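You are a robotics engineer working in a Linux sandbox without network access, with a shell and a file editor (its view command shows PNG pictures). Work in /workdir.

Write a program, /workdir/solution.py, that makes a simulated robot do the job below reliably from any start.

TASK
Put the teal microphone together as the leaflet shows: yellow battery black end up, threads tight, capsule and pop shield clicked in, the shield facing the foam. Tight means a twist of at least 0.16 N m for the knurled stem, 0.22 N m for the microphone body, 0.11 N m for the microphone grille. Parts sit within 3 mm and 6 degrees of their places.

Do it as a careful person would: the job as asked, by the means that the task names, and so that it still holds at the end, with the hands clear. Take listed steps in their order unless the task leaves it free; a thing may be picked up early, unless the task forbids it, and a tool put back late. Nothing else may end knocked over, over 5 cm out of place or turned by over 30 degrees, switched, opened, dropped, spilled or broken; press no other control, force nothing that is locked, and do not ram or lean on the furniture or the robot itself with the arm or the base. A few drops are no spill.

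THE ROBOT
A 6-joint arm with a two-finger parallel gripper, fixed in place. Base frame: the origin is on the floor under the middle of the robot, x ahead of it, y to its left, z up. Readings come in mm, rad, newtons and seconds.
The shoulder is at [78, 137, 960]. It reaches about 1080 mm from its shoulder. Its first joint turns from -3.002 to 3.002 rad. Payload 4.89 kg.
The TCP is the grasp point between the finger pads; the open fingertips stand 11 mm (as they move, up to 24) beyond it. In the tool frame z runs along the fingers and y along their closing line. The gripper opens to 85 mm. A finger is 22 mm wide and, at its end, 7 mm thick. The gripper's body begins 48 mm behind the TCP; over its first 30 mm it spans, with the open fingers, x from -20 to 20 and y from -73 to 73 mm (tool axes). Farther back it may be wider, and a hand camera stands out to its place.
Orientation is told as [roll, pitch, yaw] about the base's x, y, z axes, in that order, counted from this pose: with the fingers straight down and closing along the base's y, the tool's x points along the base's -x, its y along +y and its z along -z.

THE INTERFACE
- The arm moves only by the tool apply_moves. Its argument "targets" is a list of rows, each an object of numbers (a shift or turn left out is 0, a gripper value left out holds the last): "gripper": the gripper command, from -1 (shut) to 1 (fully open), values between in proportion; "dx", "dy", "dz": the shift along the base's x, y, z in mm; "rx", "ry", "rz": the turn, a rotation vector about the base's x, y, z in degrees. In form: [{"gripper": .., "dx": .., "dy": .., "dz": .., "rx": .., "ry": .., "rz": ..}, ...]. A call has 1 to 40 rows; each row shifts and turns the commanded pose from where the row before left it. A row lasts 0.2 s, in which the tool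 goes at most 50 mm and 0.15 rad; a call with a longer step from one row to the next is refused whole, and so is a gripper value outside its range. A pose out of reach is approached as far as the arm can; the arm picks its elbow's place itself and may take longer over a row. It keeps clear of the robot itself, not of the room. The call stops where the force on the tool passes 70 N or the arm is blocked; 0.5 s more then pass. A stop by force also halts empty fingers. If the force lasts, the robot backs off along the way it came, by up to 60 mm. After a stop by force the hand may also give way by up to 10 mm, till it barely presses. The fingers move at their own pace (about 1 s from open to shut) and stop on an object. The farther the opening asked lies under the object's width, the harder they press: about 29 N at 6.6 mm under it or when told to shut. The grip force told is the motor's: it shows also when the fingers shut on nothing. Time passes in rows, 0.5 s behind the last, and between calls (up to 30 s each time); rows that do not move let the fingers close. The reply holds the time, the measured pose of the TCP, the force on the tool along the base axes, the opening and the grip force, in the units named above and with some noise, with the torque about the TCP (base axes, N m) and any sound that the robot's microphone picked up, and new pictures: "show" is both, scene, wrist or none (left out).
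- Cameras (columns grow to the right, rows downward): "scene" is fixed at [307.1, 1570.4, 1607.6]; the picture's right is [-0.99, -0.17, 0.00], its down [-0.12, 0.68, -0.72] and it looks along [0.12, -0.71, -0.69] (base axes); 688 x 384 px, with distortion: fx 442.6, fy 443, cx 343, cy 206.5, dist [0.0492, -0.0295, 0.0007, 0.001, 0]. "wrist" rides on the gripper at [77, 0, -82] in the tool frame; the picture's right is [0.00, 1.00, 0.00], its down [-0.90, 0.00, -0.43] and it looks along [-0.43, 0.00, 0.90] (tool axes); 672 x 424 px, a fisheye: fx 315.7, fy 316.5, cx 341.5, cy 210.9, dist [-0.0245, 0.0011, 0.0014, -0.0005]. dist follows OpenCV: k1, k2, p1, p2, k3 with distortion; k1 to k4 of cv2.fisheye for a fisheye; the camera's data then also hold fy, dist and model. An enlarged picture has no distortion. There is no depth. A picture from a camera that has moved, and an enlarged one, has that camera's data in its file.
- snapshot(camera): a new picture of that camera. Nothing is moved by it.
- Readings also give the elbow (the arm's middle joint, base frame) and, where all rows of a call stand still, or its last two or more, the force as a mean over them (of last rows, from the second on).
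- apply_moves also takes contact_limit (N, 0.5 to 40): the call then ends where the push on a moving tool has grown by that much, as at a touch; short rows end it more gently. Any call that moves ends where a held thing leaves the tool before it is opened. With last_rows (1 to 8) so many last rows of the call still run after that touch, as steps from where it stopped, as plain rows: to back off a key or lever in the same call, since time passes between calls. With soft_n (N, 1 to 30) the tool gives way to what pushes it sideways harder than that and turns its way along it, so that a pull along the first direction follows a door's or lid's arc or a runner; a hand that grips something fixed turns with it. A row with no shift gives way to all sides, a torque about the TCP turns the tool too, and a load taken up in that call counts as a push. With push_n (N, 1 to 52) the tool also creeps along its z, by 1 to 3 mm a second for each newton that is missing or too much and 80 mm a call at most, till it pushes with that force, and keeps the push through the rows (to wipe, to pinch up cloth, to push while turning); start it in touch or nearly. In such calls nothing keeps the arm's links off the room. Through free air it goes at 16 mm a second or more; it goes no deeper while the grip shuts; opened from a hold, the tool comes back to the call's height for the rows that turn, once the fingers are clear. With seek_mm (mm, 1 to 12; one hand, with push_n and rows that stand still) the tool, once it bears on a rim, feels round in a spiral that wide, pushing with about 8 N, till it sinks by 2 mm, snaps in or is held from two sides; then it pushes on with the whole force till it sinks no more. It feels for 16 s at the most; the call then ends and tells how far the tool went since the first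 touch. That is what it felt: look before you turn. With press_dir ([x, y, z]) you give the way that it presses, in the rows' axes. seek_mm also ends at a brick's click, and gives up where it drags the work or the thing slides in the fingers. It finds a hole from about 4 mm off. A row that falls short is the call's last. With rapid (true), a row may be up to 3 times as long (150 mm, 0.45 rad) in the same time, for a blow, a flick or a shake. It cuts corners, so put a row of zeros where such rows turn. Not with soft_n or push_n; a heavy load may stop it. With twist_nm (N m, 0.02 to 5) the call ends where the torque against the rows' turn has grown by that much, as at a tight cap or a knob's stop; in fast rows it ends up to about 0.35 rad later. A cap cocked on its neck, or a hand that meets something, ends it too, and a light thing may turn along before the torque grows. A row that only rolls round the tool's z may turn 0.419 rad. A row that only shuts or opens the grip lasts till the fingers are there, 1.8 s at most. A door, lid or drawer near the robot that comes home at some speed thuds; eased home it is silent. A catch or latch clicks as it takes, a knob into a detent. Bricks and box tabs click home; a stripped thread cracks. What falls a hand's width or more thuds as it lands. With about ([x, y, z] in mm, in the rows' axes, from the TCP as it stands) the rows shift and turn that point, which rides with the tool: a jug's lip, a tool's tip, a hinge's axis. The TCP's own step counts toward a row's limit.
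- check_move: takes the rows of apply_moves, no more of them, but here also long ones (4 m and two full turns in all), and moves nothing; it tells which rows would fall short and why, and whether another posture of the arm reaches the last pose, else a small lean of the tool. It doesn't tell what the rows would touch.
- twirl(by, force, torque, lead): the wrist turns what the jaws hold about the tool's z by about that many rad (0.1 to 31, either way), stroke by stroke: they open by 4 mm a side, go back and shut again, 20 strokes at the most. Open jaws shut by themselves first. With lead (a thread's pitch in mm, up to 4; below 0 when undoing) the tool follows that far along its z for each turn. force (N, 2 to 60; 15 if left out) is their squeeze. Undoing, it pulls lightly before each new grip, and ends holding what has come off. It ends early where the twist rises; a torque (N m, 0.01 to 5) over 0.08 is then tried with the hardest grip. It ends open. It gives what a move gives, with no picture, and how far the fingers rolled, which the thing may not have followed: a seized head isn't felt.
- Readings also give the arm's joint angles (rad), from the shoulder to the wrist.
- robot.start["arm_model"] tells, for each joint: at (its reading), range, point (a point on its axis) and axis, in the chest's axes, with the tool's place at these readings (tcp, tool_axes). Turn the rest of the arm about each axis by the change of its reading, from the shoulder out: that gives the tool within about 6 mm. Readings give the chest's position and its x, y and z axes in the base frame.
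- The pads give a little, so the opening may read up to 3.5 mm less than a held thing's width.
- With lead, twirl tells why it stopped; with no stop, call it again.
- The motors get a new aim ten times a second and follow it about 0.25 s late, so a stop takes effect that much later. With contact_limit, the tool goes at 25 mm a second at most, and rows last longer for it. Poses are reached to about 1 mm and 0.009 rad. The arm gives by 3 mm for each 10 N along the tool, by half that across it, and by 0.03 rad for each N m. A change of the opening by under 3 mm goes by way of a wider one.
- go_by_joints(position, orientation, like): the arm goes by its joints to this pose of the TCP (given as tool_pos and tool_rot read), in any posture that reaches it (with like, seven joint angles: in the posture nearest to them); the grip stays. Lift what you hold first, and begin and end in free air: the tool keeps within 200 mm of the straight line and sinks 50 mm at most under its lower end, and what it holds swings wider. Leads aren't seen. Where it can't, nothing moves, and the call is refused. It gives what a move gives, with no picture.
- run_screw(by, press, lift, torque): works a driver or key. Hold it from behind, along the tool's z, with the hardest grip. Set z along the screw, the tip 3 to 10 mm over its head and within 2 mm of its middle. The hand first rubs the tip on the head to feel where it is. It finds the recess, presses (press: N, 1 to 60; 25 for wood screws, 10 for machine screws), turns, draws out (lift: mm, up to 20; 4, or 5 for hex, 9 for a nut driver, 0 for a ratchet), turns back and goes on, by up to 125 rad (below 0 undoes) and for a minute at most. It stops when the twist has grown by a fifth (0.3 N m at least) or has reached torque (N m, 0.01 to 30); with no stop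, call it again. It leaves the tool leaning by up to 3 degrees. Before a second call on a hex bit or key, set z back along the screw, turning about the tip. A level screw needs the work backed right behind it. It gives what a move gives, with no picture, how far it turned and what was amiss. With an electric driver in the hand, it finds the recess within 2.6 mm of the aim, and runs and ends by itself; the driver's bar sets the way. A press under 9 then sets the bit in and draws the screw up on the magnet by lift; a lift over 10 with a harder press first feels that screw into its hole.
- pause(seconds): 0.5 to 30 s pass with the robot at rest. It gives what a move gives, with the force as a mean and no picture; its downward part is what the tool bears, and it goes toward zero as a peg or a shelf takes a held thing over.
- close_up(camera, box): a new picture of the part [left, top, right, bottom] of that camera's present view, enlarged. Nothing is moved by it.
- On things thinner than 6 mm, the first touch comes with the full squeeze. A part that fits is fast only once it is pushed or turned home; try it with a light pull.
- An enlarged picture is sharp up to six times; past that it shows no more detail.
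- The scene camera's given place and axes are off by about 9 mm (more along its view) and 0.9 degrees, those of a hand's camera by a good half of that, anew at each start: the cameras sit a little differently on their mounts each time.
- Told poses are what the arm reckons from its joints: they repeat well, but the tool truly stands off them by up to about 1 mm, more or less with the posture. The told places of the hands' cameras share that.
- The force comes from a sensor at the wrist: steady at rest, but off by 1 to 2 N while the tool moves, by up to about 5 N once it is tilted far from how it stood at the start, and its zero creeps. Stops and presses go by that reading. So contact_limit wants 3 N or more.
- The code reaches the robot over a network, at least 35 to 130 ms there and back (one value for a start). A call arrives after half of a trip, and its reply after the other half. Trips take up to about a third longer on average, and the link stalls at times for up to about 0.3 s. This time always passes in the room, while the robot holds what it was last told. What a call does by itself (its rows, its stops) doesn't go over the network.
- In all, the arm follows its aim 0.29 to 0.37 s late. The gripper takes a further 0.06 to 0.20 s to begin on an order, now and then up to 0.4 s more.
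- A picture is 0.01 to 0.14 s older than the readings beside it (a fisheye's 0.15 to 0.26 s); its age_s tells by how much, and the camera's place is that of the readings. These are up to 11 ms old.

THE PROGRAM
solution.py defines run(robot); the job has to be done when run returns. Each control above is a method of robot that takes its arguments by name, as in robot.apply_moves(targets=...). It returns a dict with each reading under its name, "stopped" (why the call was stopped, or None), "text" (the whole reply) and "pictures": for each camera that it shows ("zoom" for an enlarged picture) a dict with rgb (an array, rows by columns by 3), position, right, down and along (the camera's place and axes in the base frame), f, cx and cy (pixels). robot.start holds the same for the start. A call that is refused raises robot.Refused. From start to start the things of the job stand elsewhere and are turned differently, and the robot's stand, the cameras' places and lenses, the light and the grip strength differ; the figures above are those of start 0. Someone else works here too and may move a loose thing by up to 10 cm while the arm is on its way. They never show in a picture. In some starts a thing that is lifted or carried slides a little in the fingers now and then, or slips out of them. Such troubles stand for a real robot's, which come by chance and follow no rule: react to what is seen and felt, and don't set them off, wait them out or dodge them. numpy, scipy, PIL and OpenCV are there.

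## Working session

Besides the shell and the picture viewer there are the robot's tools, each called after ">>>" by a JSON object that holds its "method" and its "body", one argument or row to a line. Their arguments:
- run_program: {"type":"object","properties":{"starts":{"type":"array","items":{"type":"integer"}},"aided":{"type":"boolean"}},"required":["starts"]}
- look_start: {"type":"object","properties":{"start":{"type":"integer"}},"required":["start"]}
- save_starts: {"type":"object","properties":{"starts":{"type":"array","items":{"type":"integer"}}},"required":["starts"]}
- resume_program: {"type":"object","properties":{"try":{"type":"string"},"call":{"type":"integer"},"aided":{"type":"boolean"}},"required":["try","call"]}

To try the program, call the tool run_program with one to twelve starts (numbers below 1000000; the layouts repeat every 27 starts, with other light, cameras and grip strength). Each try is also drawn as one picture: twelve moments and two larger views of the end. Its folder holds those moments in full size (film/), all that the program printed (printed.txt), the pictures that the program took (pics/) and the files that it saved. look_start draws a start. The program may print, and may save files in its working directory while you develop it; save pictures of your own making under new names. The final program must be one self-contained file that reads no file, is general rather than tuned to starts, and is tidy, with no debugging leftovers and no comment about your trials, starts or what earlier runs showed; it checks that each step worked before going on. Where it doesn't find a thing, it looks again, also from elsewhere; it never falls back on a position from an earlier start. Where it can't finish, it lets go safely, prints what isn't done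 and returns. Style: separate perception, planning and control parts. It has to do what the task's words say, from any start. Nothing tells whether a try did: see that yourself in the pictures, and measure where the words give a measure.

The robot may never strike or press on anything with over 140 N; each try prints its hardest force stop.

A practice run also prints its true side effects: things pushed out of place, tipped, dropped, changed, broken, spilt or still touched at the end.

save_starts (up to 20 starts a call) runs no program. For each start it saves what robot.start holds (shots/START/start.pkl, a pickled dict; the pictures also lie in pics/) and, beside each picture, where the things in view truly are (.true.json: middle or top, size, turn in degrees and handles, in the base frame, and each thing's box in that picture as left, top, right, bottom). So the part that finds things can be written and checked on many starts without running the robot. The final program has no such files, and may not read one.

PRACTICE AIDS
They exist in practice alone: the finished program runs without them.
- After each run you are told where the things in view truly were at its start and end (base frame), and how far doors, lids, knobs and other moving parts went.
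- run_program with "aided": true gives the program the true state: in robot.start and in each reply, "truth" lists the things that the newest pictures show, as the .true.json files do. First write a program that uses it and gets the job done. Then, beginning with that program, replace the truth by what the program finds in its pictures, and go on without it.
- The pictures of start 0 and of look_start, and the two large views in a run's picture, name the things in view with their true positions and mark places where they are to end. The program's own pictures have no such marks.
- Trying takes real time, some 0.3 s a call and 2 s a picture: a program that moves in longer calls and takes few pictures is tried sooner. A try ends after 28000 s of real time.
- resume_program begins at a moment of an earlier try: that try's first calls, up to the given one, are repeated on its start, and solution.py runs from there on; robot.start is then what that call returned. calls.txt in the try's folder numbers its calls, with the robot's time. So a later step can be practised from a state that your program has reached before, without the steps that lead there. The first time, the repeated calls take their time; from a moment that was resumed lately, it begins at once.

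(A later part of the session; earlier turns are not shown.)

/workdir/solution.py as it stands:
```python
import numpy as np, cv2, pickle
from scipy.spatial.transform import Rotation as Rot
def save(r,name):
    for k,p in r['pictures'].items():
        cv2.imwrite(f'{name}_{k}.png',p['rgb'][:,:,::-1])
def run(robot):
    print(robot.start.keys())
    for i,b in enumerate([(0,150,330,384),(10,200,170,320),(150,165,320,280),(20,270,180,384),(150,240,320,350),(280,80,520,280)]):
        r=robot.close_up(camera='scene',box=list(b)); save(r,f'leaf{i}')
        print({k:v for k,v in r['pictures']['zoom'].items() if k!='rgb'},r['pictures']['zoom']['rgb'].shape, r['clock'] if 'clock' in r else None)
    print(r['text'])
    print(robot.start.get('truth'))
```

View /workdir/dev/m.png

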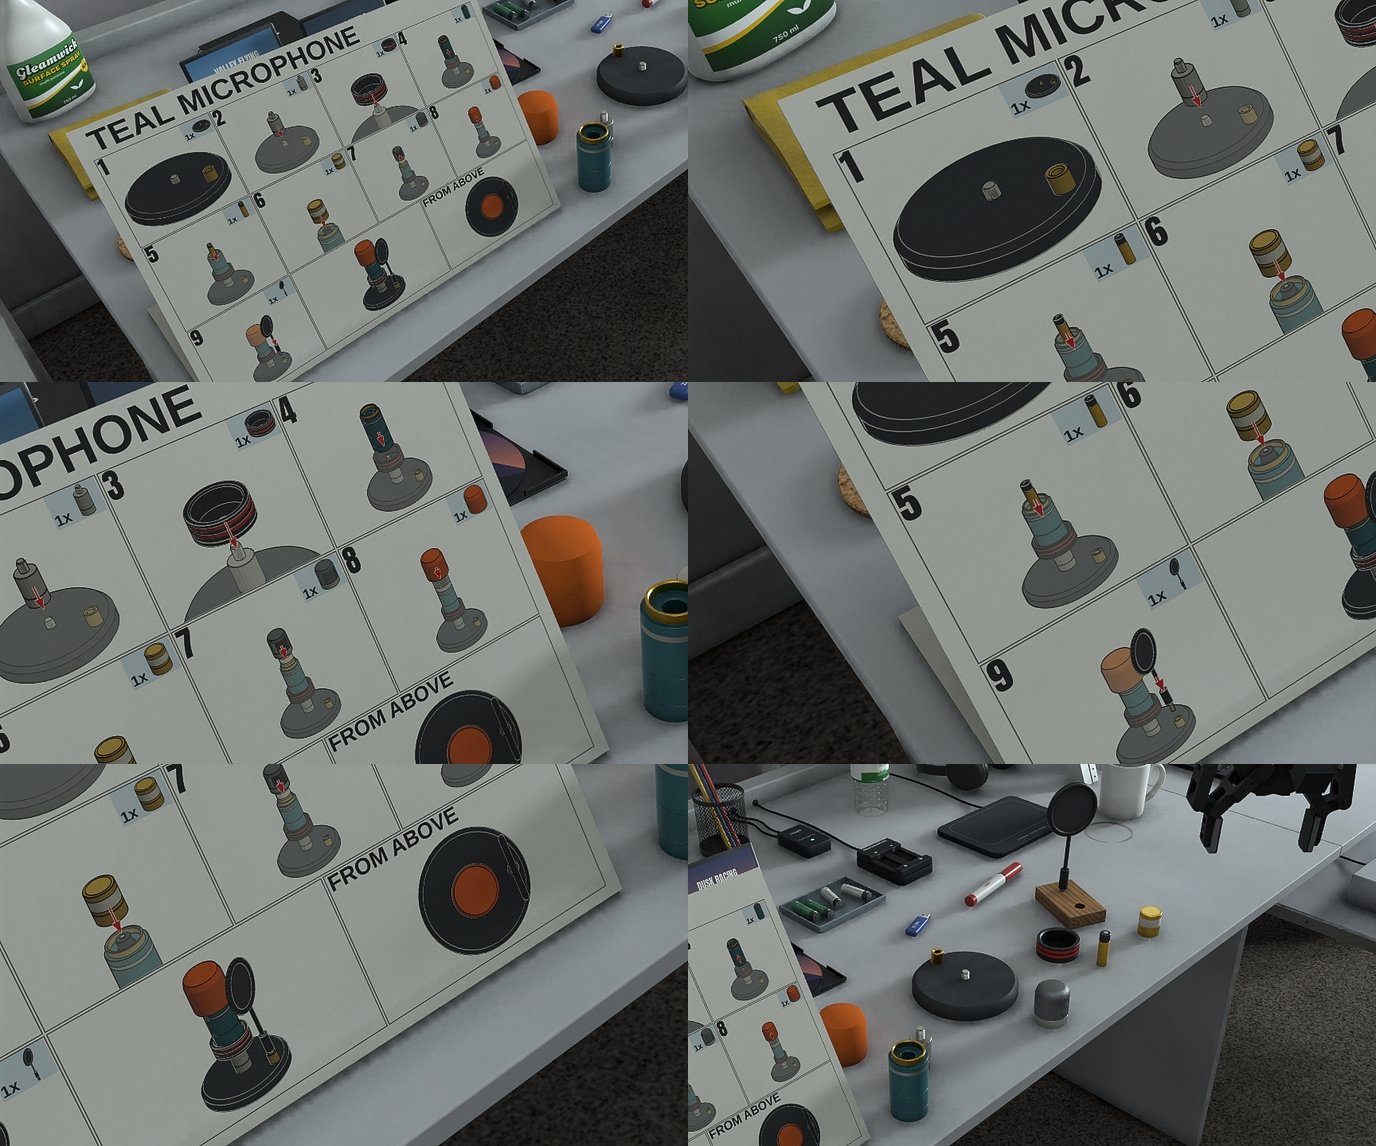

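```bash
cd /workdir; cat > dev/lib0.py <<'E'
import numpy as np, cv2, pickle
from scipy.spatial.transform import Rotation as Rot
R0=np.diag([-1.,1,-1])
def ori(yaw,pitch=0,roll=0):
    "yaw deg; pitch about the tool's y (deg)"
    return Rot.from_euler('z',yaw,degrees=True).as_matrix()@Rot.from_euler('y',pitch,degrees=True).as_matrix()@Rot.from_euler('x',roll,degrees=True).as_matrix()@R0
class A:
    def __init__(s,robot):
        s.r=robot; s.take(robot.start); s.g=None; s.n=0
    def take(s,r):
        s.last=r
        if 'tool_pos' in r:
            s.p=np.array(r['tool_pos']); s.R=Rot.from_euler('xyz',r['tool_rot']).as_matrix()@R0
        if r.get('truth'):
            if not hasattr(s,'T'): s.T={}
            for t in r['truth']: s.T[t['name']]=t
        return r
    def brief(s,tag=''):
        r=s.last
        print(tag,'t',r.get('clock'),'p',r.get('tool_pos'),'rot',r.get('tool_rot'),'F',r.get('contact_force'),'T',r.get('torque'),'w',r.get('grip_width'),'ff',r.get('finger_force'),'stop',r.get('stopped'),'snd',r.get('sound'))
    def go(s,p=None,R=None,g=None,step=45,rstep=8,hold=0,**kw):
        p=s.p if p is None else np.array(p,float); R=s.R if R is None else R
        d=p-s.p; w=Rot.from_matrix(R@s.R.T).as_rotvec(degrees=True)
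        n=max(1,int(np.ceil(max(np.linalg.norm(d)/step,np.linalg.norm(w)/rstep))))
        row=dict(zip(('dx','dy','dz','rx','ry','rz'),map(float,np.r_[d,w]/n)))
        if g is not None: row['gripper']=float(g)
        rows=[dict(row) for _ in range(n)]+[{'dx':0.}]*hold
        while rows:
            r=s.take(s.r.apply_moves(targets=rows[:40],**kw)); rows=rows[40:]
            if r['stopped']: break
        return r
    def grip(s,w):
        return s.take(s.r.apply_moves(targets=[{'gripper':float(np.clip(w/42.5-1,-1,1))}]))
    def snap(s,name,cam='wrist'):
        r=s.take(s.r.snapshot(camera=cam)); p=r['pictures'][cam]; s.pic=p
        pickle.dump((p,s.p,s.R),open(name+'.pkl','wb')); cv2.imwrite(name+'.png',p['rgb'][:,:,::-1]); return p
    def zoom(s,name,X,half,cam='wrist'):
        if cam=='wrist':
            st=s.r.start; p0=st['pictures']['wrist']; Rs=Rot.from_euler('xyz',st['tool_rot']).as_matrix()@R0
            M=s.R@Rs.T; c=dict(p0); c['position']=s.p+M@(p0['position']-np.array(st['tool_pos']))
            for k in('right','down','along'): c[k]=M@p0[k]
        else: c=s.r.start['pictures']['scene']
        u=proj(c,np.array(X,float)); h=half*c['f']/np.linalg.norm(np.array(X)-c['position'])
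        H,W=c['rgb'].shape[:2]
        b=[max(0,u[0]-h*W/H),max(0,u[1]-h),min(W,u[0]+h*W/H),min(H,u[1]+h)]
        r=s.take(s.r.close_up(camera=cam,box=[int(round(x)) for x in b])); p=r['pictures']['zoom']
        pickle.dump((p,s.p,s.R),open(name+'.pkl','wb')); cv2.imwrite(name+'.png',p['rgb'][:,:,::-1]); return p
def proj(c,X):
    d=(X-c['position'])@np.array([c['right'],c['down'],c['along']]).T
    x,y=d[...,0]/d[...,2],d[...,1]/d[...,2]; r=np.hypot(x,y)+1e-12
    if c.get('model')=='fisheye':
        t=np.arctan(r);k=c['dist'];sc=t*(1+k[0]*t**2+k[1]*t**4+k[2]*t**6+k[3]*t**8)/r
    elif c.get('model')=='radial':
        k=c['dist'];sc=1+k[0]*r**2+k[1]*r**4
    else: sc=1
    return np.stack([c['f']*x*sc+c['cx'],c.get('fy',c['f'])*y*sc+c['cy']],-1)
E
cat dev/lib0.py > solution.py; cat >> solution.py <<'E'
def run(robot):
    a=A(robot); T=dict(a.T)
    a.go([a.p[0],a.p[1],1080]); a.brief()
    print(a.last['text'])
    f=np.array(T['round microphone foot']['centre'])
    a.go([f[0],f[1],1050],ori(45)); a.brief(); print(a.last['text'])
    a.snap('over')
    for nm,t in T.items():
        c=np.array(t['centre']); k=nm.split()[-1]
        # camera straight above, then oblique
        R=ori(45)
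        top=t['foot_top_z'][1]
        cam=np.array([c[0],c[1],max(top+170,1060)])
        a.go(cam-R@np.array([77,0,-82.]),R); a.brief(k)
        a.zoom('top_'+k,c,max(t['size'][1],t['size'][0])*0.65)
        R=ori(45,-45)
        al=R@np.array([-.43,0,.9])
        cam=c-al*330+[0,0,40]
        a.go([a.p[0],a.p[1],1030]); 
        p=cam-R@np.array([77,0,-82.])
        a.go([p[0],p[1],1030],R); a.go(p,R);a.brief(k)
        a.zoom('side_'+k,c,max(t['size'][2],t['size'][0]*.6)*0.7)
        a.go([a.p[0],a.p[1],1030])
E
```

```text
(no output)
```

>>> {"method": "run_program", "body": {
  "starts": [7],
  "aided": true
}}

```text
start 7: the program ran to its end; ended at 81 s after 66 calls; force stops 0; side effects: none; picture: runs/004_start7/film.png
truly, at the start (base frame, mm): round microphone foot middle [518.0, 565.0, 778.0], turned 42.0 degrees; shock mount middle [608.0, 435.0, 771.0], turned 62.0 degrees; yellow battery middle [575.0, 380.0, 785.0], turned 159.0 degrees; foam cover middle [394.0, 715.0, 789.0], turned 24.0 degrees; knurled stem middle [367.0, 624.0, 787.0], turned -93.0 degrees; microphone body middle [292.0, 638.0, 801.0], turned 14.0 degrees; microphone capsule middle [656.0, 301.0, 777.0], turned 166.0 degrees; microphone grille middle [454.0, 464.0, 785.0], turned 161.0 degrees; pop shield middle [747.0, 408.0, 855.0], turned 22.0 degrees
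truly, at the end (base frame, mm): round microphone foot middle [518.0, 565.0, 778.0], turned 42.0 degrees; shock mount middle [608.0, 435.0, 771.0], turned 62.0 degrees; yellow battery middle [575.0, 380.0, 785.0], turned 159.0 degrees; foam cover middle [394.0, 715.0, 789.0], turned 24.0 degrees; knurled stem middle [367.0, 624.0, 787.0], turned -93.0 degrees; microphone body middle [292.0, 638.0, 801.0], turned 14.0 degrees; microphone capsule middle [656.0, 301.0, 777.0], turned 166.0 degrees; microphone grille middle [454.0, 464.0, 785.0], turned 161.0 degrees; pop shield middle [747.0, 408.0, 855.0], turned 22.0 degrees; wooden parts holder middle [722.0, 402.0, 770.0], turned -68.0 degrees; marker pen middle [788.0, 506.0, 769.0], turned -37.0 degrees; usb stick middle [679.0, 622.0, 764.0], turned -25.0 degrees
truly, parts that move: racing game case lid turns from 0 (shut) to 115 (open) degrees: 115 at the start, 115 to 115 on the way, 115 at the end; puzzle game case lid turns from 0 (shut) to 115 (open) degrees: 108 at the start, 108 to 108 on the way, 108 at the end
0, 1.0, 0.0], [0.0, 0.0, 1.0]]
foot t 4.9 p [571.3, 619.2, 978.4] rot [-0.002, 0.005, 0.784] F [-0.1, 0.1, -0.4] T [0.0, 0.0, 0.01] w 85.1 ff 0.1 stop None snd None
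foot t 9.7 p [379.1, 424.9, 924.2] rot [-0.007, -0.78, 0.792] F [0.3, 0.6, 2.8] T [-0.25, 0.17, 0.0] w 85.1 ff 0.1 stop None snd None
mount t 13.3 p [663.1, 489.6, 977.5] rot [0.003, -0.002, 0.782] F [-0.3, 0.2, -0.3] T [-0.03, -0.05, 0.01] w 85.1 ff 0.1 stop None snd None
mount t 18.3 p [468.5, 293.7, 917.1] rot [0.003, -0.785, 0.789] F [0.5, 1.0, 3.0] T [-0.32, 0.22, -0.02] w 85.1 ff 0.1 stop None snd None
battery t 21.7 p [629.2, 434.0, 977.5] rot [0.003, 0.001, 0.787] F [-0.5, 0.4, -0.1] T [-0.05, -0.08, 0.02] w 85.1 ff 0.1 stop None snd None
battery t 26.5 p [435.0, 239.8, 931.3] rot [0.0, -0.784, 0.782] F [0.4, 1.0, 3.4] T [-0.34, 0.23, -0.03] w 85.1 ff 0.1 stop None snd None
cover t 31.1 p [449.3, 768.4, 978.2] rot [-0.002, 0.0, 0.785] F [0.0, 0.1, -0.3] T [-0.01, 0.01, 0.0] w 85.1 ff 0.1 stop None snd None
cover t 36.1 p [254.4, 574.6, 934.5] rot [0.0, -0.779, 0.789] F [0.1, 0.4, 2.9] T [-0.25, 0.15, -0.01] w 85.1 ff 0.1 stop None snd None
stem t 39.5 p [422.2, 678.1, 977.4] rot [0.0, 0.004, 0.782] F [0.0, 0.4, -0.1] T [-0.07, 0.01, 0.02] w 85.1 ff 0.1 stop None snd None
stem t 44.4 p [227.7, 484.7, 933.6] rot [-0.004, -0.786, 0.785] F [0.5, 0.2, 2.9] T [-0.22, 0.21, 0.04] w 85.1 ff 0.1 stop None snd None
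body t 48.0 p [346.7, 693.2, 978.3] rot [0.002, 0.0, 0.785] F [-0.6, 0.5, -0.2] T [-0.06, -0.08, 0.01] w 85.1 ff 0.1 stop None snd None
body t 52.7 p [152.0, 498.7, 946.9] rot [0.0, -0.785, 0.789] F [0.2, 0.4, 2.8] T [-0.24, 0.18, 0.0] w 85.1 ff 0.0 stop None snd None
capsule t 57.3 p [710.0, 355.4, 977.9] rot [0.0, -0.002, 0.789] F [-0.8, 0.3, -0.1] T [-0.04, -0.11, 0.0] w 85.1 ff 0.0 stop None snd None
capsule t 62.1 p [516.0, 161.0, 923.7] rot [0.004, -0.784, 0.78] F [0.6, 0.7, 3.2] T [-0.3, 0.25, 0.01] w 85.1 ff 0.1 stop None snd None
grille t 66.2 p [508.7, 518.1, 978.0] rot [0.002, 0.003, 0.789] F [-0.2, -0.1, -0.5] T [0.02, -0.05, 0.01] w 85.1 ff 0.0 stop None snd None
grille t 71.0 p [314.8, 323.5, 934.4] rot [0.0, -0.78, 0.787] F [-0.1, 0.9, 3.0] T [-0.3, 0.17, -0.05] w 85.1 ff 0.0 stop None snd None
shield t 75.8 p [795.0, 461.4, 1034.5] rot [-0.003, -0.016, 0.787] F [-0.6, 0.2, -0.2] T [-0.04, -0.09, -0.01] w 85.1 ff 0.1 stop None snd None
shield t 80.4 p [607.6, 267.5, 1001.0] rot [0.0, -0.787, 0.787] F [0.8, 0.1, 3.0] T [-0.23, 0.26, 0.07] w 85.1 ff 0.1 stop None snd None
```

```bash
cd /workdir/runs/004_start7; head -40 printed.txt; cat > /workdir/dev/grid.py <<'E'
import sys,cv2,numpy as np
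def grid(files,cols,scale=1.0,out='/workdir/dev/m.png'):
    ims=[cv2.imread(f) if isinstance(f,str) else f for f in files]
    ims=[cv2.resize(i,None,fx=scale,fy=scale,interpolation=cv2.INTER_AREA) for i in ims]
    h=max(i.shape[0] for i in ims);w=max(i.shape[1] for i in ims)
    n=-(-len(ims)//cols);M=np.zeros((n*h,cols*w,3),np.uint8)
    for k,i in enumerate(ims): M[k//cols*h:k//cols*h+i.shape[0],k%cols*w:k%cols*w+i.shape[1]]=i
    cv2.imwrite(out,M)
if __name__=='__main__': grid(sys.argv[3:],int(sys.argv[1]),float(sys.argv[2]))
E
python3 /workdir/dev/grid.py 3 1 top_*.png; cp /workdir/dev/m.png /workdir/dev/m2.png;  python3 /workdir/dev/grid.py 3 1 side_*.png
```

```text
 t 0.9 p [343.6, 296.7, 1079.8] rot [0.002, -0.002, 0.0] F [0.0, -0.1, -0.9] T [0.01, 0.0, -0.01] w 85.1 ff 0.0 stop None snd None
clock: 0.9
tool_pos: [343.6, 296.7, 1079.8]
tool_rot: [0.002, -0.002, 0.0]
contact_force: [0.0, -0.1, -0.9]
torque: [0.01, 0.0, -0.01]
grip_width: 85.1
finger_force: 0.0
joint angles: [0.475, -0.241, 0.0, 1.943, 1.703, 1.571, 0.475]
elbow: [-33.0, -40.1, 1372.9]
joints allow a turn about the tool's z of: [2.443, -3.491]
chest position: [0.1, -0.1, 959.9]
chest axes: [[1.0, 0.0, 0.0], [0.0, 1.0, 0.0], [0.0, 0.0, 1.0]]
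 t 3.5 p [518.4, 564.9, 1050.4] rot [-0.001, 0.002, 0.784] F [-0.4, -0.1, -0.4] T [0.02, -0.06, 0.0] w 85.1 ff 0.2 stop None snd None
clock: 3.5
tool_pos: [518.4, 564.9, 1050.4]
tool_rot: [-0.001, 0.002, 0.784]
contact_force: [-0.4, -0.1, -0.4]
torque: [0.02, -0.06, 0.0]
grip_width: 85.1
finger_force: 0.2
joint angles: [0.705, 0.557, 0.0, 1.087, 1.642, 1.573, -0.08]
elbow: [226.0, 150.9, 1321.0]
joints allow a turn about the tool's z of: [3.142, -2.967]
chest position: [0.1, 0.0, 959.9]
chest axes: [[1.0, 0.0, 0.0], [0.0, 1.0, 0.0], [0.0, 0.0, 1.0]]
foot t 4.9 p [571.3, 619.2, 978.4] rot [-0.002, 0.005, 0.784] F [-0.1, 0.1, -0.4] T [0.0, 0.0, 0.01] w 85.1 ff 0.1 stop None snd None
foot t 9.7 p [379.1, 424.9, 924.2] rot [-0.007, -0.78, 0.792] F [0.3, 0.6, 2.8] T [-0.25, 0.17, 0.0] w 85.1 ff 0.1 stop None snd None
mount t 13.3 p [663.1, 489.6, 977.5] rot [0.003, -0.002, 0.782] F [-0.3, 0.2, -0.3] T [-0.03, -0.05, 0.01] w 85.1 ff 0.1 stop None snd None
mount t 18.3 p [468.5, 293.7, 917.1] rot [0.003, -0.785, 0.789] F [0.5, 1.0, 3.0] T [-0.32, 0.22, -0.02] w 85.1 ff 0.1 stop None snd None
battery t 21.7 p [629.2, 434.0, 977.5] rot [0.003, 0.001, 0.787] F [-0.5, 0.4, -0.1] T [-0.05, -0.08, 0.02] w 85.1 ff 0.1 stop None snd None
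battery t 26.5 p [435.0, 239.8, 931.3] rot [0.0, -0.784, 0.782] F [0.4, 1.0, 3.4] T [-0.34, 0.23, -0.03] w 85.1 ff 0.1 stop None snd None
cover t 31.1 p [449.3, 768.4, 978.2] rot [-0.002, 0.0, 0.785] F [0.0, 0.1, -0.3] T [-0.01, 0.01, 0.0] w 85.1 ff 0.1 stop None snd None
cover t 36.1 p [254.4, 574.6, 934.5] rot [0.0, -0.779, 0.789] F [0.1, 0.4, 2.9] T [-0.25, 0.15, -0.01] w 85.1 ff 0.1 stop None snd None
stem t 39.5 p [422.2, 678.1, 977.4] rot [0.0, 0.004, 0.782] F [0.0, 0.4, -0.1] T [-0.07, 0.01, 0.02] w 85.1 ff 0.1 stop None snd None
stem t 44.4 p [227.7, 484.7, 933.6] rot [-0.004, -0.786, 0.785] F [0.5, 0.2, 2.9] T [-0.22, 0.21, 0.04] w 85.1 ff 0.1 stop None snd None
body t 48.0 p [346.7, 693.2, 978.3] rot [0.002, 0.0, 0.785] F [-0.6, 0.5, -0.2] T [-0.06, -0.08, 0.01] w 85.1 ff 0.1 stop None snd None
body t 52.7 p [152.0, 498.7, 946.9] rot [0.0, -0.785, 0.789] F [0.2, 0.4, 2.8] T [-0.24, 0.18, 0.0] w 85.1 ff 0.0 stop None snd None
capsule t 57.3 p [710.0, 355.4, 977.9] rot [0.0, -0.002, 0.789] F [-0.8, 0.3, -0.1] T [-0.04, -0.11, 0.0] w 85.1 ff 0.0 stop None snd None
capsule t 62.1 p [516.0, 161.0, 923.7] rot [0.004, -0.784, 0.78] F [0.6, 0.7, 3.2] T [-0.3, 0.25, 0.01] w 85.1 ff 0.1 stop None snd None
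```

View /workdir/dev/m2.png

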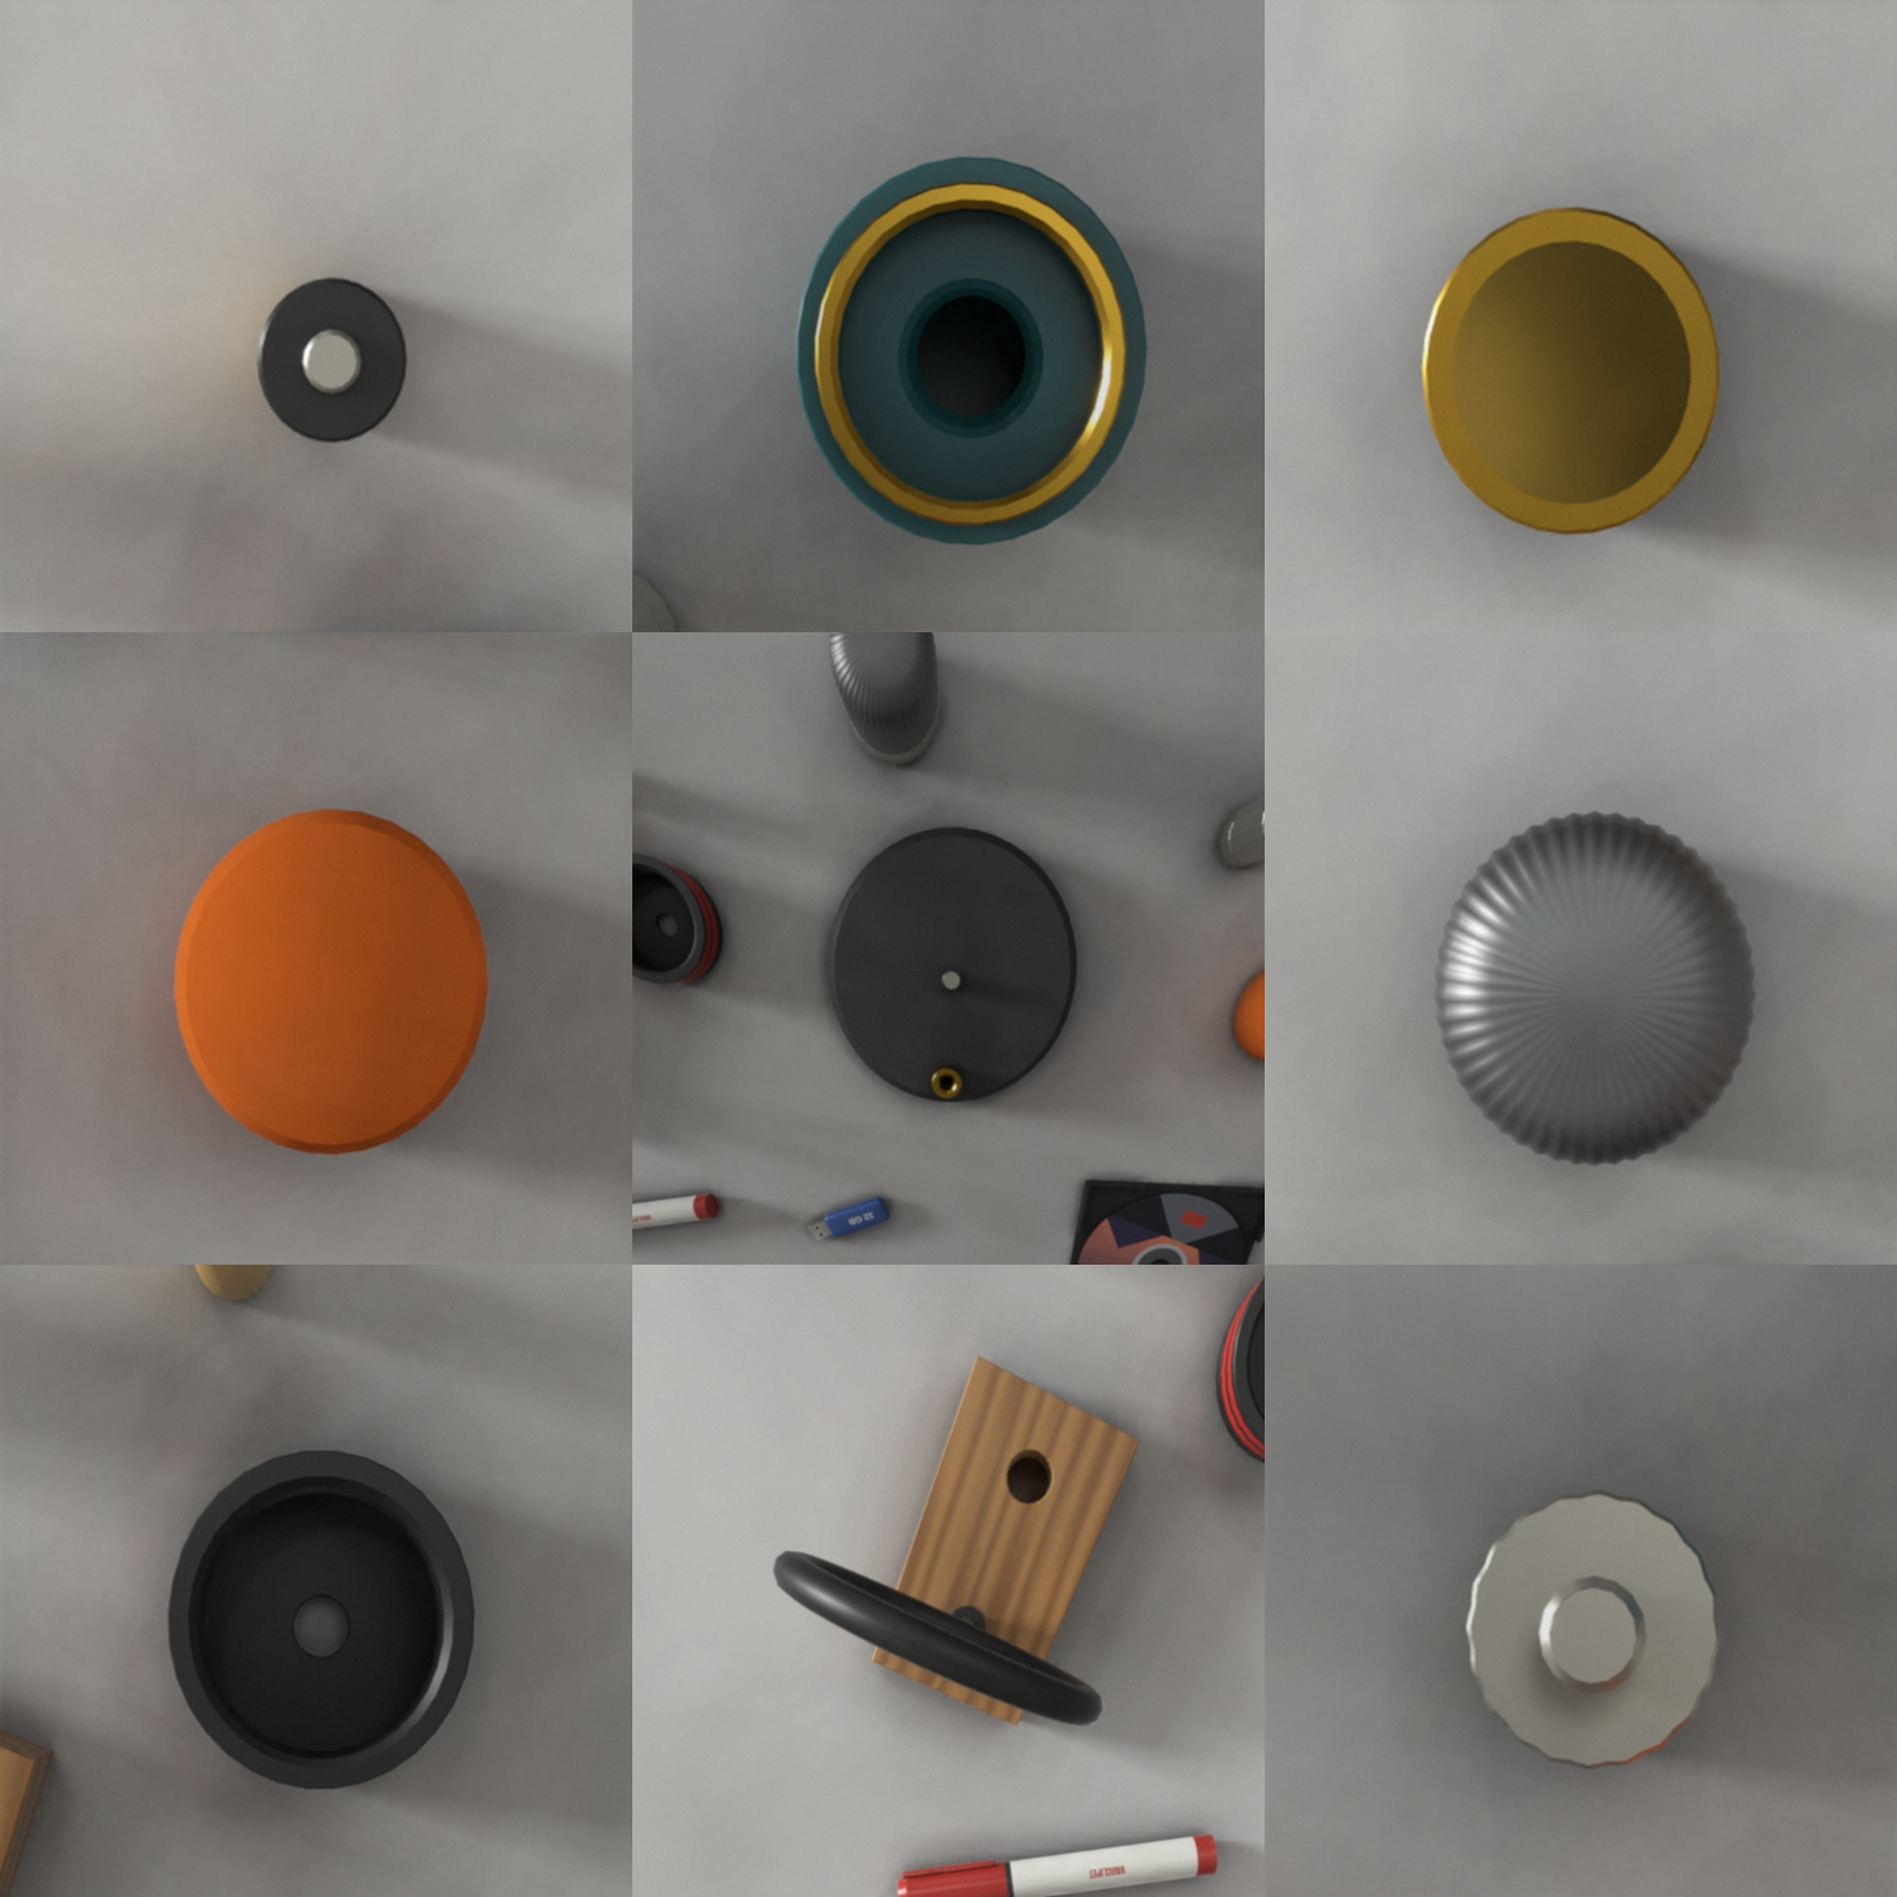

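View /workdir/dev/m.png

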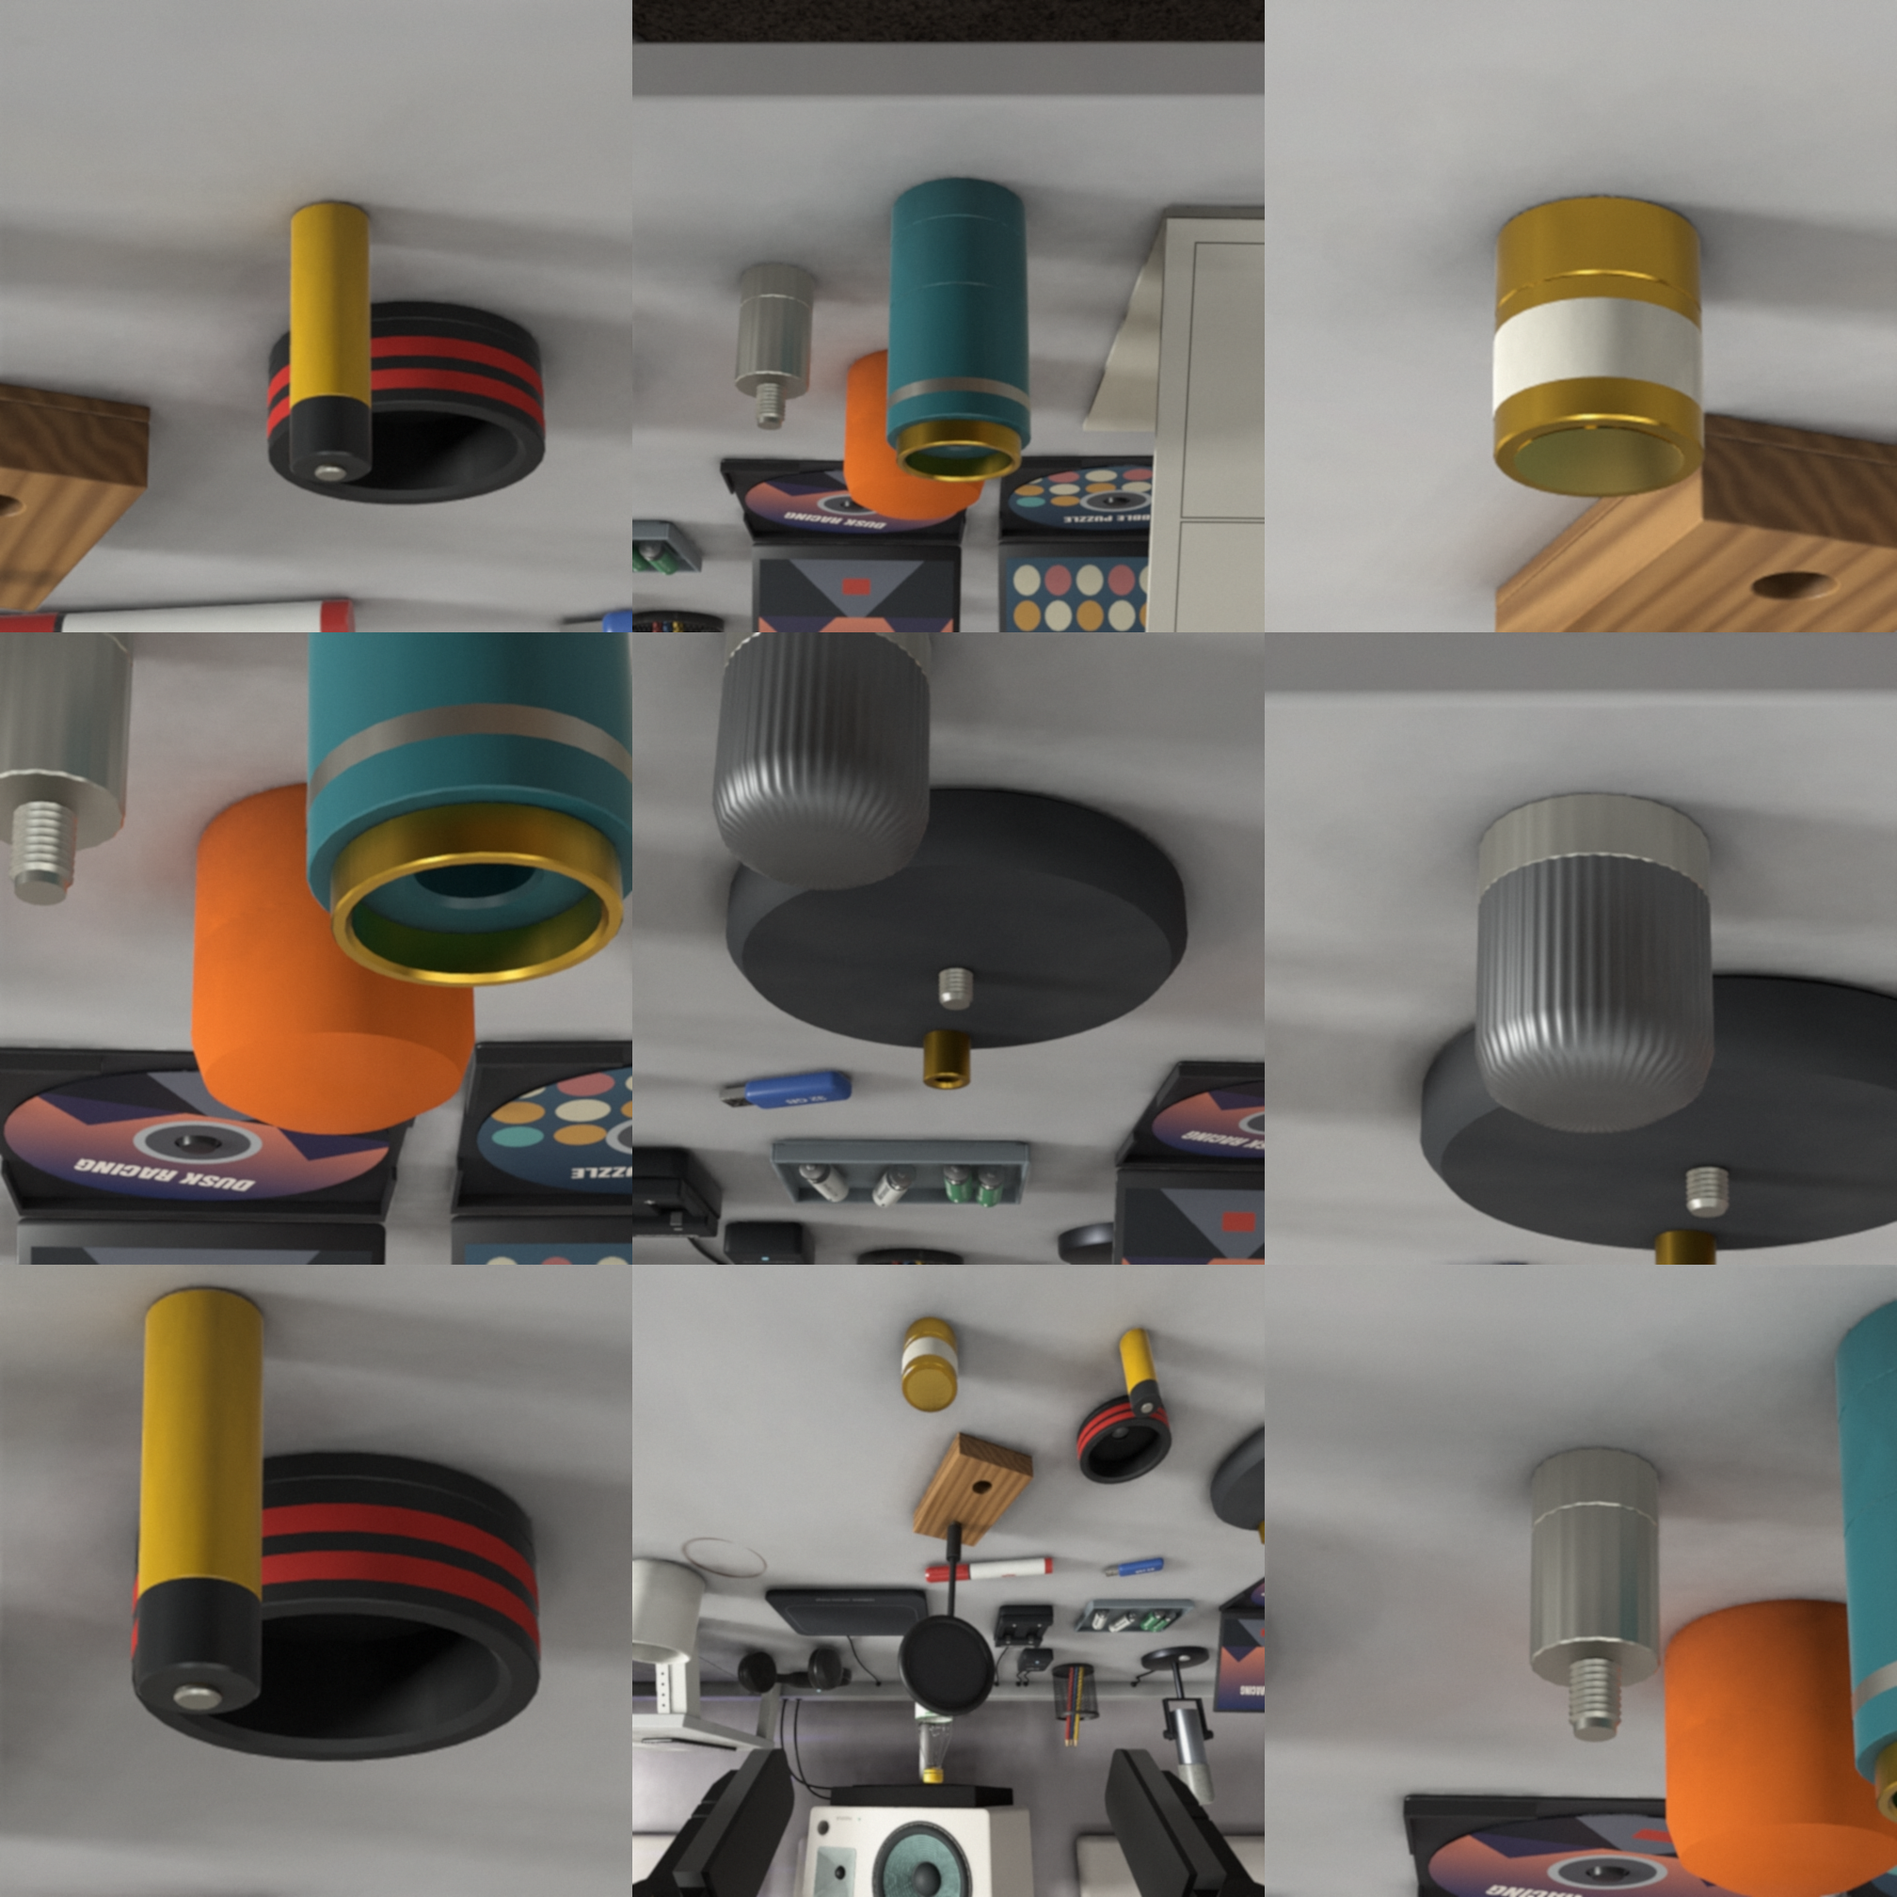

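```bash
cd /workdir; cat dev/lib0.py > solution.py; cat >> solution.py <<'E'
def txt(a):
    t=a.last['text'].split('\n')
    print('   |',' | '.join(l for l in t if not l.startswith(('joint','elbow','chest','clock','tool_','contact_f','torque','grip_w','finger_f'))))
def run(robot):
    a=A(robot); T=dict(a.T)
    f=np.array(T['round microphone foot']['centre']); s=np.array(T['knurled stem']['centre'])
    R=ori(45)
    a.go([a.p[0],a.p[1],1050]); a.go([s[0],s[1],1000],R,g=0.1); a.brief()
    tgt=np.array([s[0],s[1],860])
    a.go(tgt,R); a.brief('at')
    for i in range(2):
        a.take(robot.apply_moves(targets=[{'dx':0}])); a.brief('zero')
    for i in range(3):
        a.go(tgt,R); a.brief('corr')
    for i in range(3):
        a.take(robot.apply_moves(targets=[{'dx':0.3}])); a.brief('0.3')
    a.take(robot.pause(seconds=1)); a.brief('pause')
    a.go([s[0],s[1],800],R); a.brief('down')
    a.grip(0); a.brief('grip'); txt(a)
    a.go([s[0],s[1],900],R); a.brief('up'); a.snap('held_stem'); print(a.T['knurled stem'])
    a.go([f[0],f[1],900],R); a.go([f[0],f[1],836],R); a.brief('over'); a.snap('over'); print(a.T['knurled stem'])
    a.go([f[0],f[1],815],R,step=3,contact_limit=5); a.brief('touch'); txt(a)
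    a.take(robot.apply_moves(targets=[{'dx':0}]*3,push_n=8,seek_mm=4)); a.brief('seek'); txt(a)
    a.snap('seek'); print(a.T['knurled stem'])
    for i in range(3):
        a.take(robot.twirl(by=12,force=25,torque=0.2,lead=1.5)); a.brief('twirl'); txt(a)
        a.snap('tw%d'%i); print(a.T['knurled stem'],a.T['round microphone foot'])
E
```

```text
(no output)
```

>>> {"method": "run_program", "body": {
  "starts": [7],
  "aided": true
}}

```text
start 7: the program ran to its end; ended at 137 s after 28 calls; force stops 0; side effects: none; picture: runs/005_start7/film.png
truly, at the start (base frame, mm): round microphone foot middle [518.0, 565.0, 778.0], turned 42.0 degrees; shock mount middle [608.0, 435.0, 771.0], turned 62.0 degrees; yellow battery middle [575.0, 380.0, 785.0], turned 159.0 degrees; foam cover middle [394.0, 715.0, 789.0], turned 24.0 degrees; knurled stem middle [367.0, 624.0, 787.0], turned -93.0 degrees; microphone body middle [292.0, 638.0, 801.0], turned 14.0 degrees; microphone capsule middle [656.0, 301.0, 777.0], turned 166.0 degrees; microphone grille middle [454.0, 464.0, 785.0], turned 161.0 degrees; pop shield middle [747.0, 408.0, 855.0], turned 22.0 degrees
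truly, at the end (base frame, mm): round microphone foot middle [518.0, 565.0, 778.0], turned 42.0 degrees; shock mount middle [608.0, 435.0, 771.0], turned 62.0 degrees; yellow battery middle [575.0, 380.0, 785.0], turned 159.0 degrees; foam cover middle [394.0, 715.0, 789.0], turned 24.0 degrees; knurled stem middle [518.0, 565.0, 807.0], turned -85.0 degrees; microphone body middle [292.0, 638.0, 801.0], turned 14.0 degrees; microphone capsule middle [656.0, 301.0, 777.0], turned 166.0 degrees; microphone grille middle [454.0, 464.0, 785.0], turned 161.0 degrees; pop shield middle [747.0, 408.0, 855.0], turned 22.0 degrees; usb stick middle [679.0, 622.0, 764.0], turned -25.0 degrees; racing game disc middle [548.0, 810.0, 764.0], turned -68.0 degrees; racing game case middle [551.0, 812.0, 764.0], turned -48.0 degrees; wooden parts holder middle [722.0, 402.0, 770.0], turned -68.0 degrees; green rechargeable battery middle [714.0, 764.0, 770.0], turned -43.0 degrees; marker pen middle [788.0, 506.0, 769.0], turned -37.0 degrees; white rechargeable battery middle [763.0, 713.0, 770.0], turned -36.0 degrees
truly, parts that move: racing game case lid turns from 0 (shut) to 115 (open) degrees: 115 at the start, 115 to 115 on the way, 115 at the end; puzzle game case lid turns from 0 (shut) to 115 (open) degrees: 108 at the start, 108 to 108 on the way, 108 at the end
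t snd None
   | stopped in row 6: the force on the tool changed by as much as was asked; the commanded pose now lies on the row's line, as far along as the tool got
seek t 29.5 p [517.8, 564.8, 824.8] rot [-0.002, -0.008, 0.801] F [-0.6, 1.2, 0.8] T [-0.01, -0.04, 0.02] w 24.9 ff 44.2 stop stopped in row 3: it sank and bears again, or is held from two sides; the commanded pose is now the measured one snd None
   | mean force: [0.0, -0.66, 6.59] | the tool went since the first touch: [-0.1, -0.1, 0.0] | stopped in row 3: it sank and bears again, or is held from two sides; the commanded pose is now the measured one
{'name': 'knurled stem', 'centre': [518.0, 565.0, 812.0], 'size': [25.0, 25.0, 54.0], 'yaw': -92.0, 'tilt': 0, 'foot_top_z': [785.0, 839.0]}
twirl t 74.4 p [518.0, 564.2, 822.7] rot [-0.006, -0.007, -1.766] F [0.1, 0.4, -0.5] T [-0.06, 0.03, 0.0] w 37.6 ff 0.1 stop None snd None
   | mean force: [-0.02, 0.35, -0.42] | fingers rolled: 12.008 | strokes: 5
{'name': 'knurled stem', 'centre': [518.0, 565.0, 809.0], 'size': [25.0, 25.0, 54.0], 'yaw': -60.0, 'tilt': 0, 'foot_top_z': [782.0, 836.0]} {'name': 'round microphone foot', 'centre': [518.0, 565.0, 778.0], 'size': [136.0, 136.0, 36.0], 'yaw': 42.0, 'tilt': 0, 'foot_top_z': [760.0, 796.0]}
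twirl t 123.5 p [518.3, 565.3, 822.4] rot [0.002, 0.012, 0.914] F [-0.4, 0.4, -0.3] T [-0.05, -0.05, 0.01] w 38.0 ff 0.1 stop the twist at the wrist rose to the torque asked for snd None
   | mean force: [-0.26, 0.32, -0.48] | fingers rolled: 6.475 | strokes: 5 | stopped: the twist at the wrist rose to the torque asked for
{'name': 'knurled stem', 'centre': [518.0, 565.0, 807.0], 'size': [25.0, 25.0, 54.0], 'yaw': -82.0, 'tilt': 0, 'foot_top_z': [780.0, 834.0]} {'name': 'round microphone foot', 'centre': [518.0, 565.0, 778.0], 'size': [136.0, 136.0, 36.0], 'yaw': 42.0, 'tilt': 0, 'foot_top_z': [760.0, 796.0]}
twirl t 136.8 p [518.3, 565.4, 822.6] rot [0.001, 0.012, 0.888] F [-0.3, 0.4, -0.5] T [-0.06, -0.02, 0.0] w 38.0 ff 0.0 stop the twist at the wrist rose to the torque asked for snd None
   | mean force: [-0.44, 0.32, -0.43] | fingers rolled: 0.0 | strokes: 2 | stopped: the twist at the wrist rose to the torque asked for
{'name': 'knurled stem', 'centre': [518.0, 565.0, 807.0], 'size': [25.0, 25.0, 54.0], 'yaw': -85.0, 'tilt': 0, 'foot_top_z': [780.0, 834.0]} {'name': 'round microphone foot', 'centre': [518.0, 565.0, 778.0], 'size': [136.0, 136.0, 36.0], 'yaw': 42.0, 'tilt': 0, 'foot_top_z': [760.0, 796.0]}
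```

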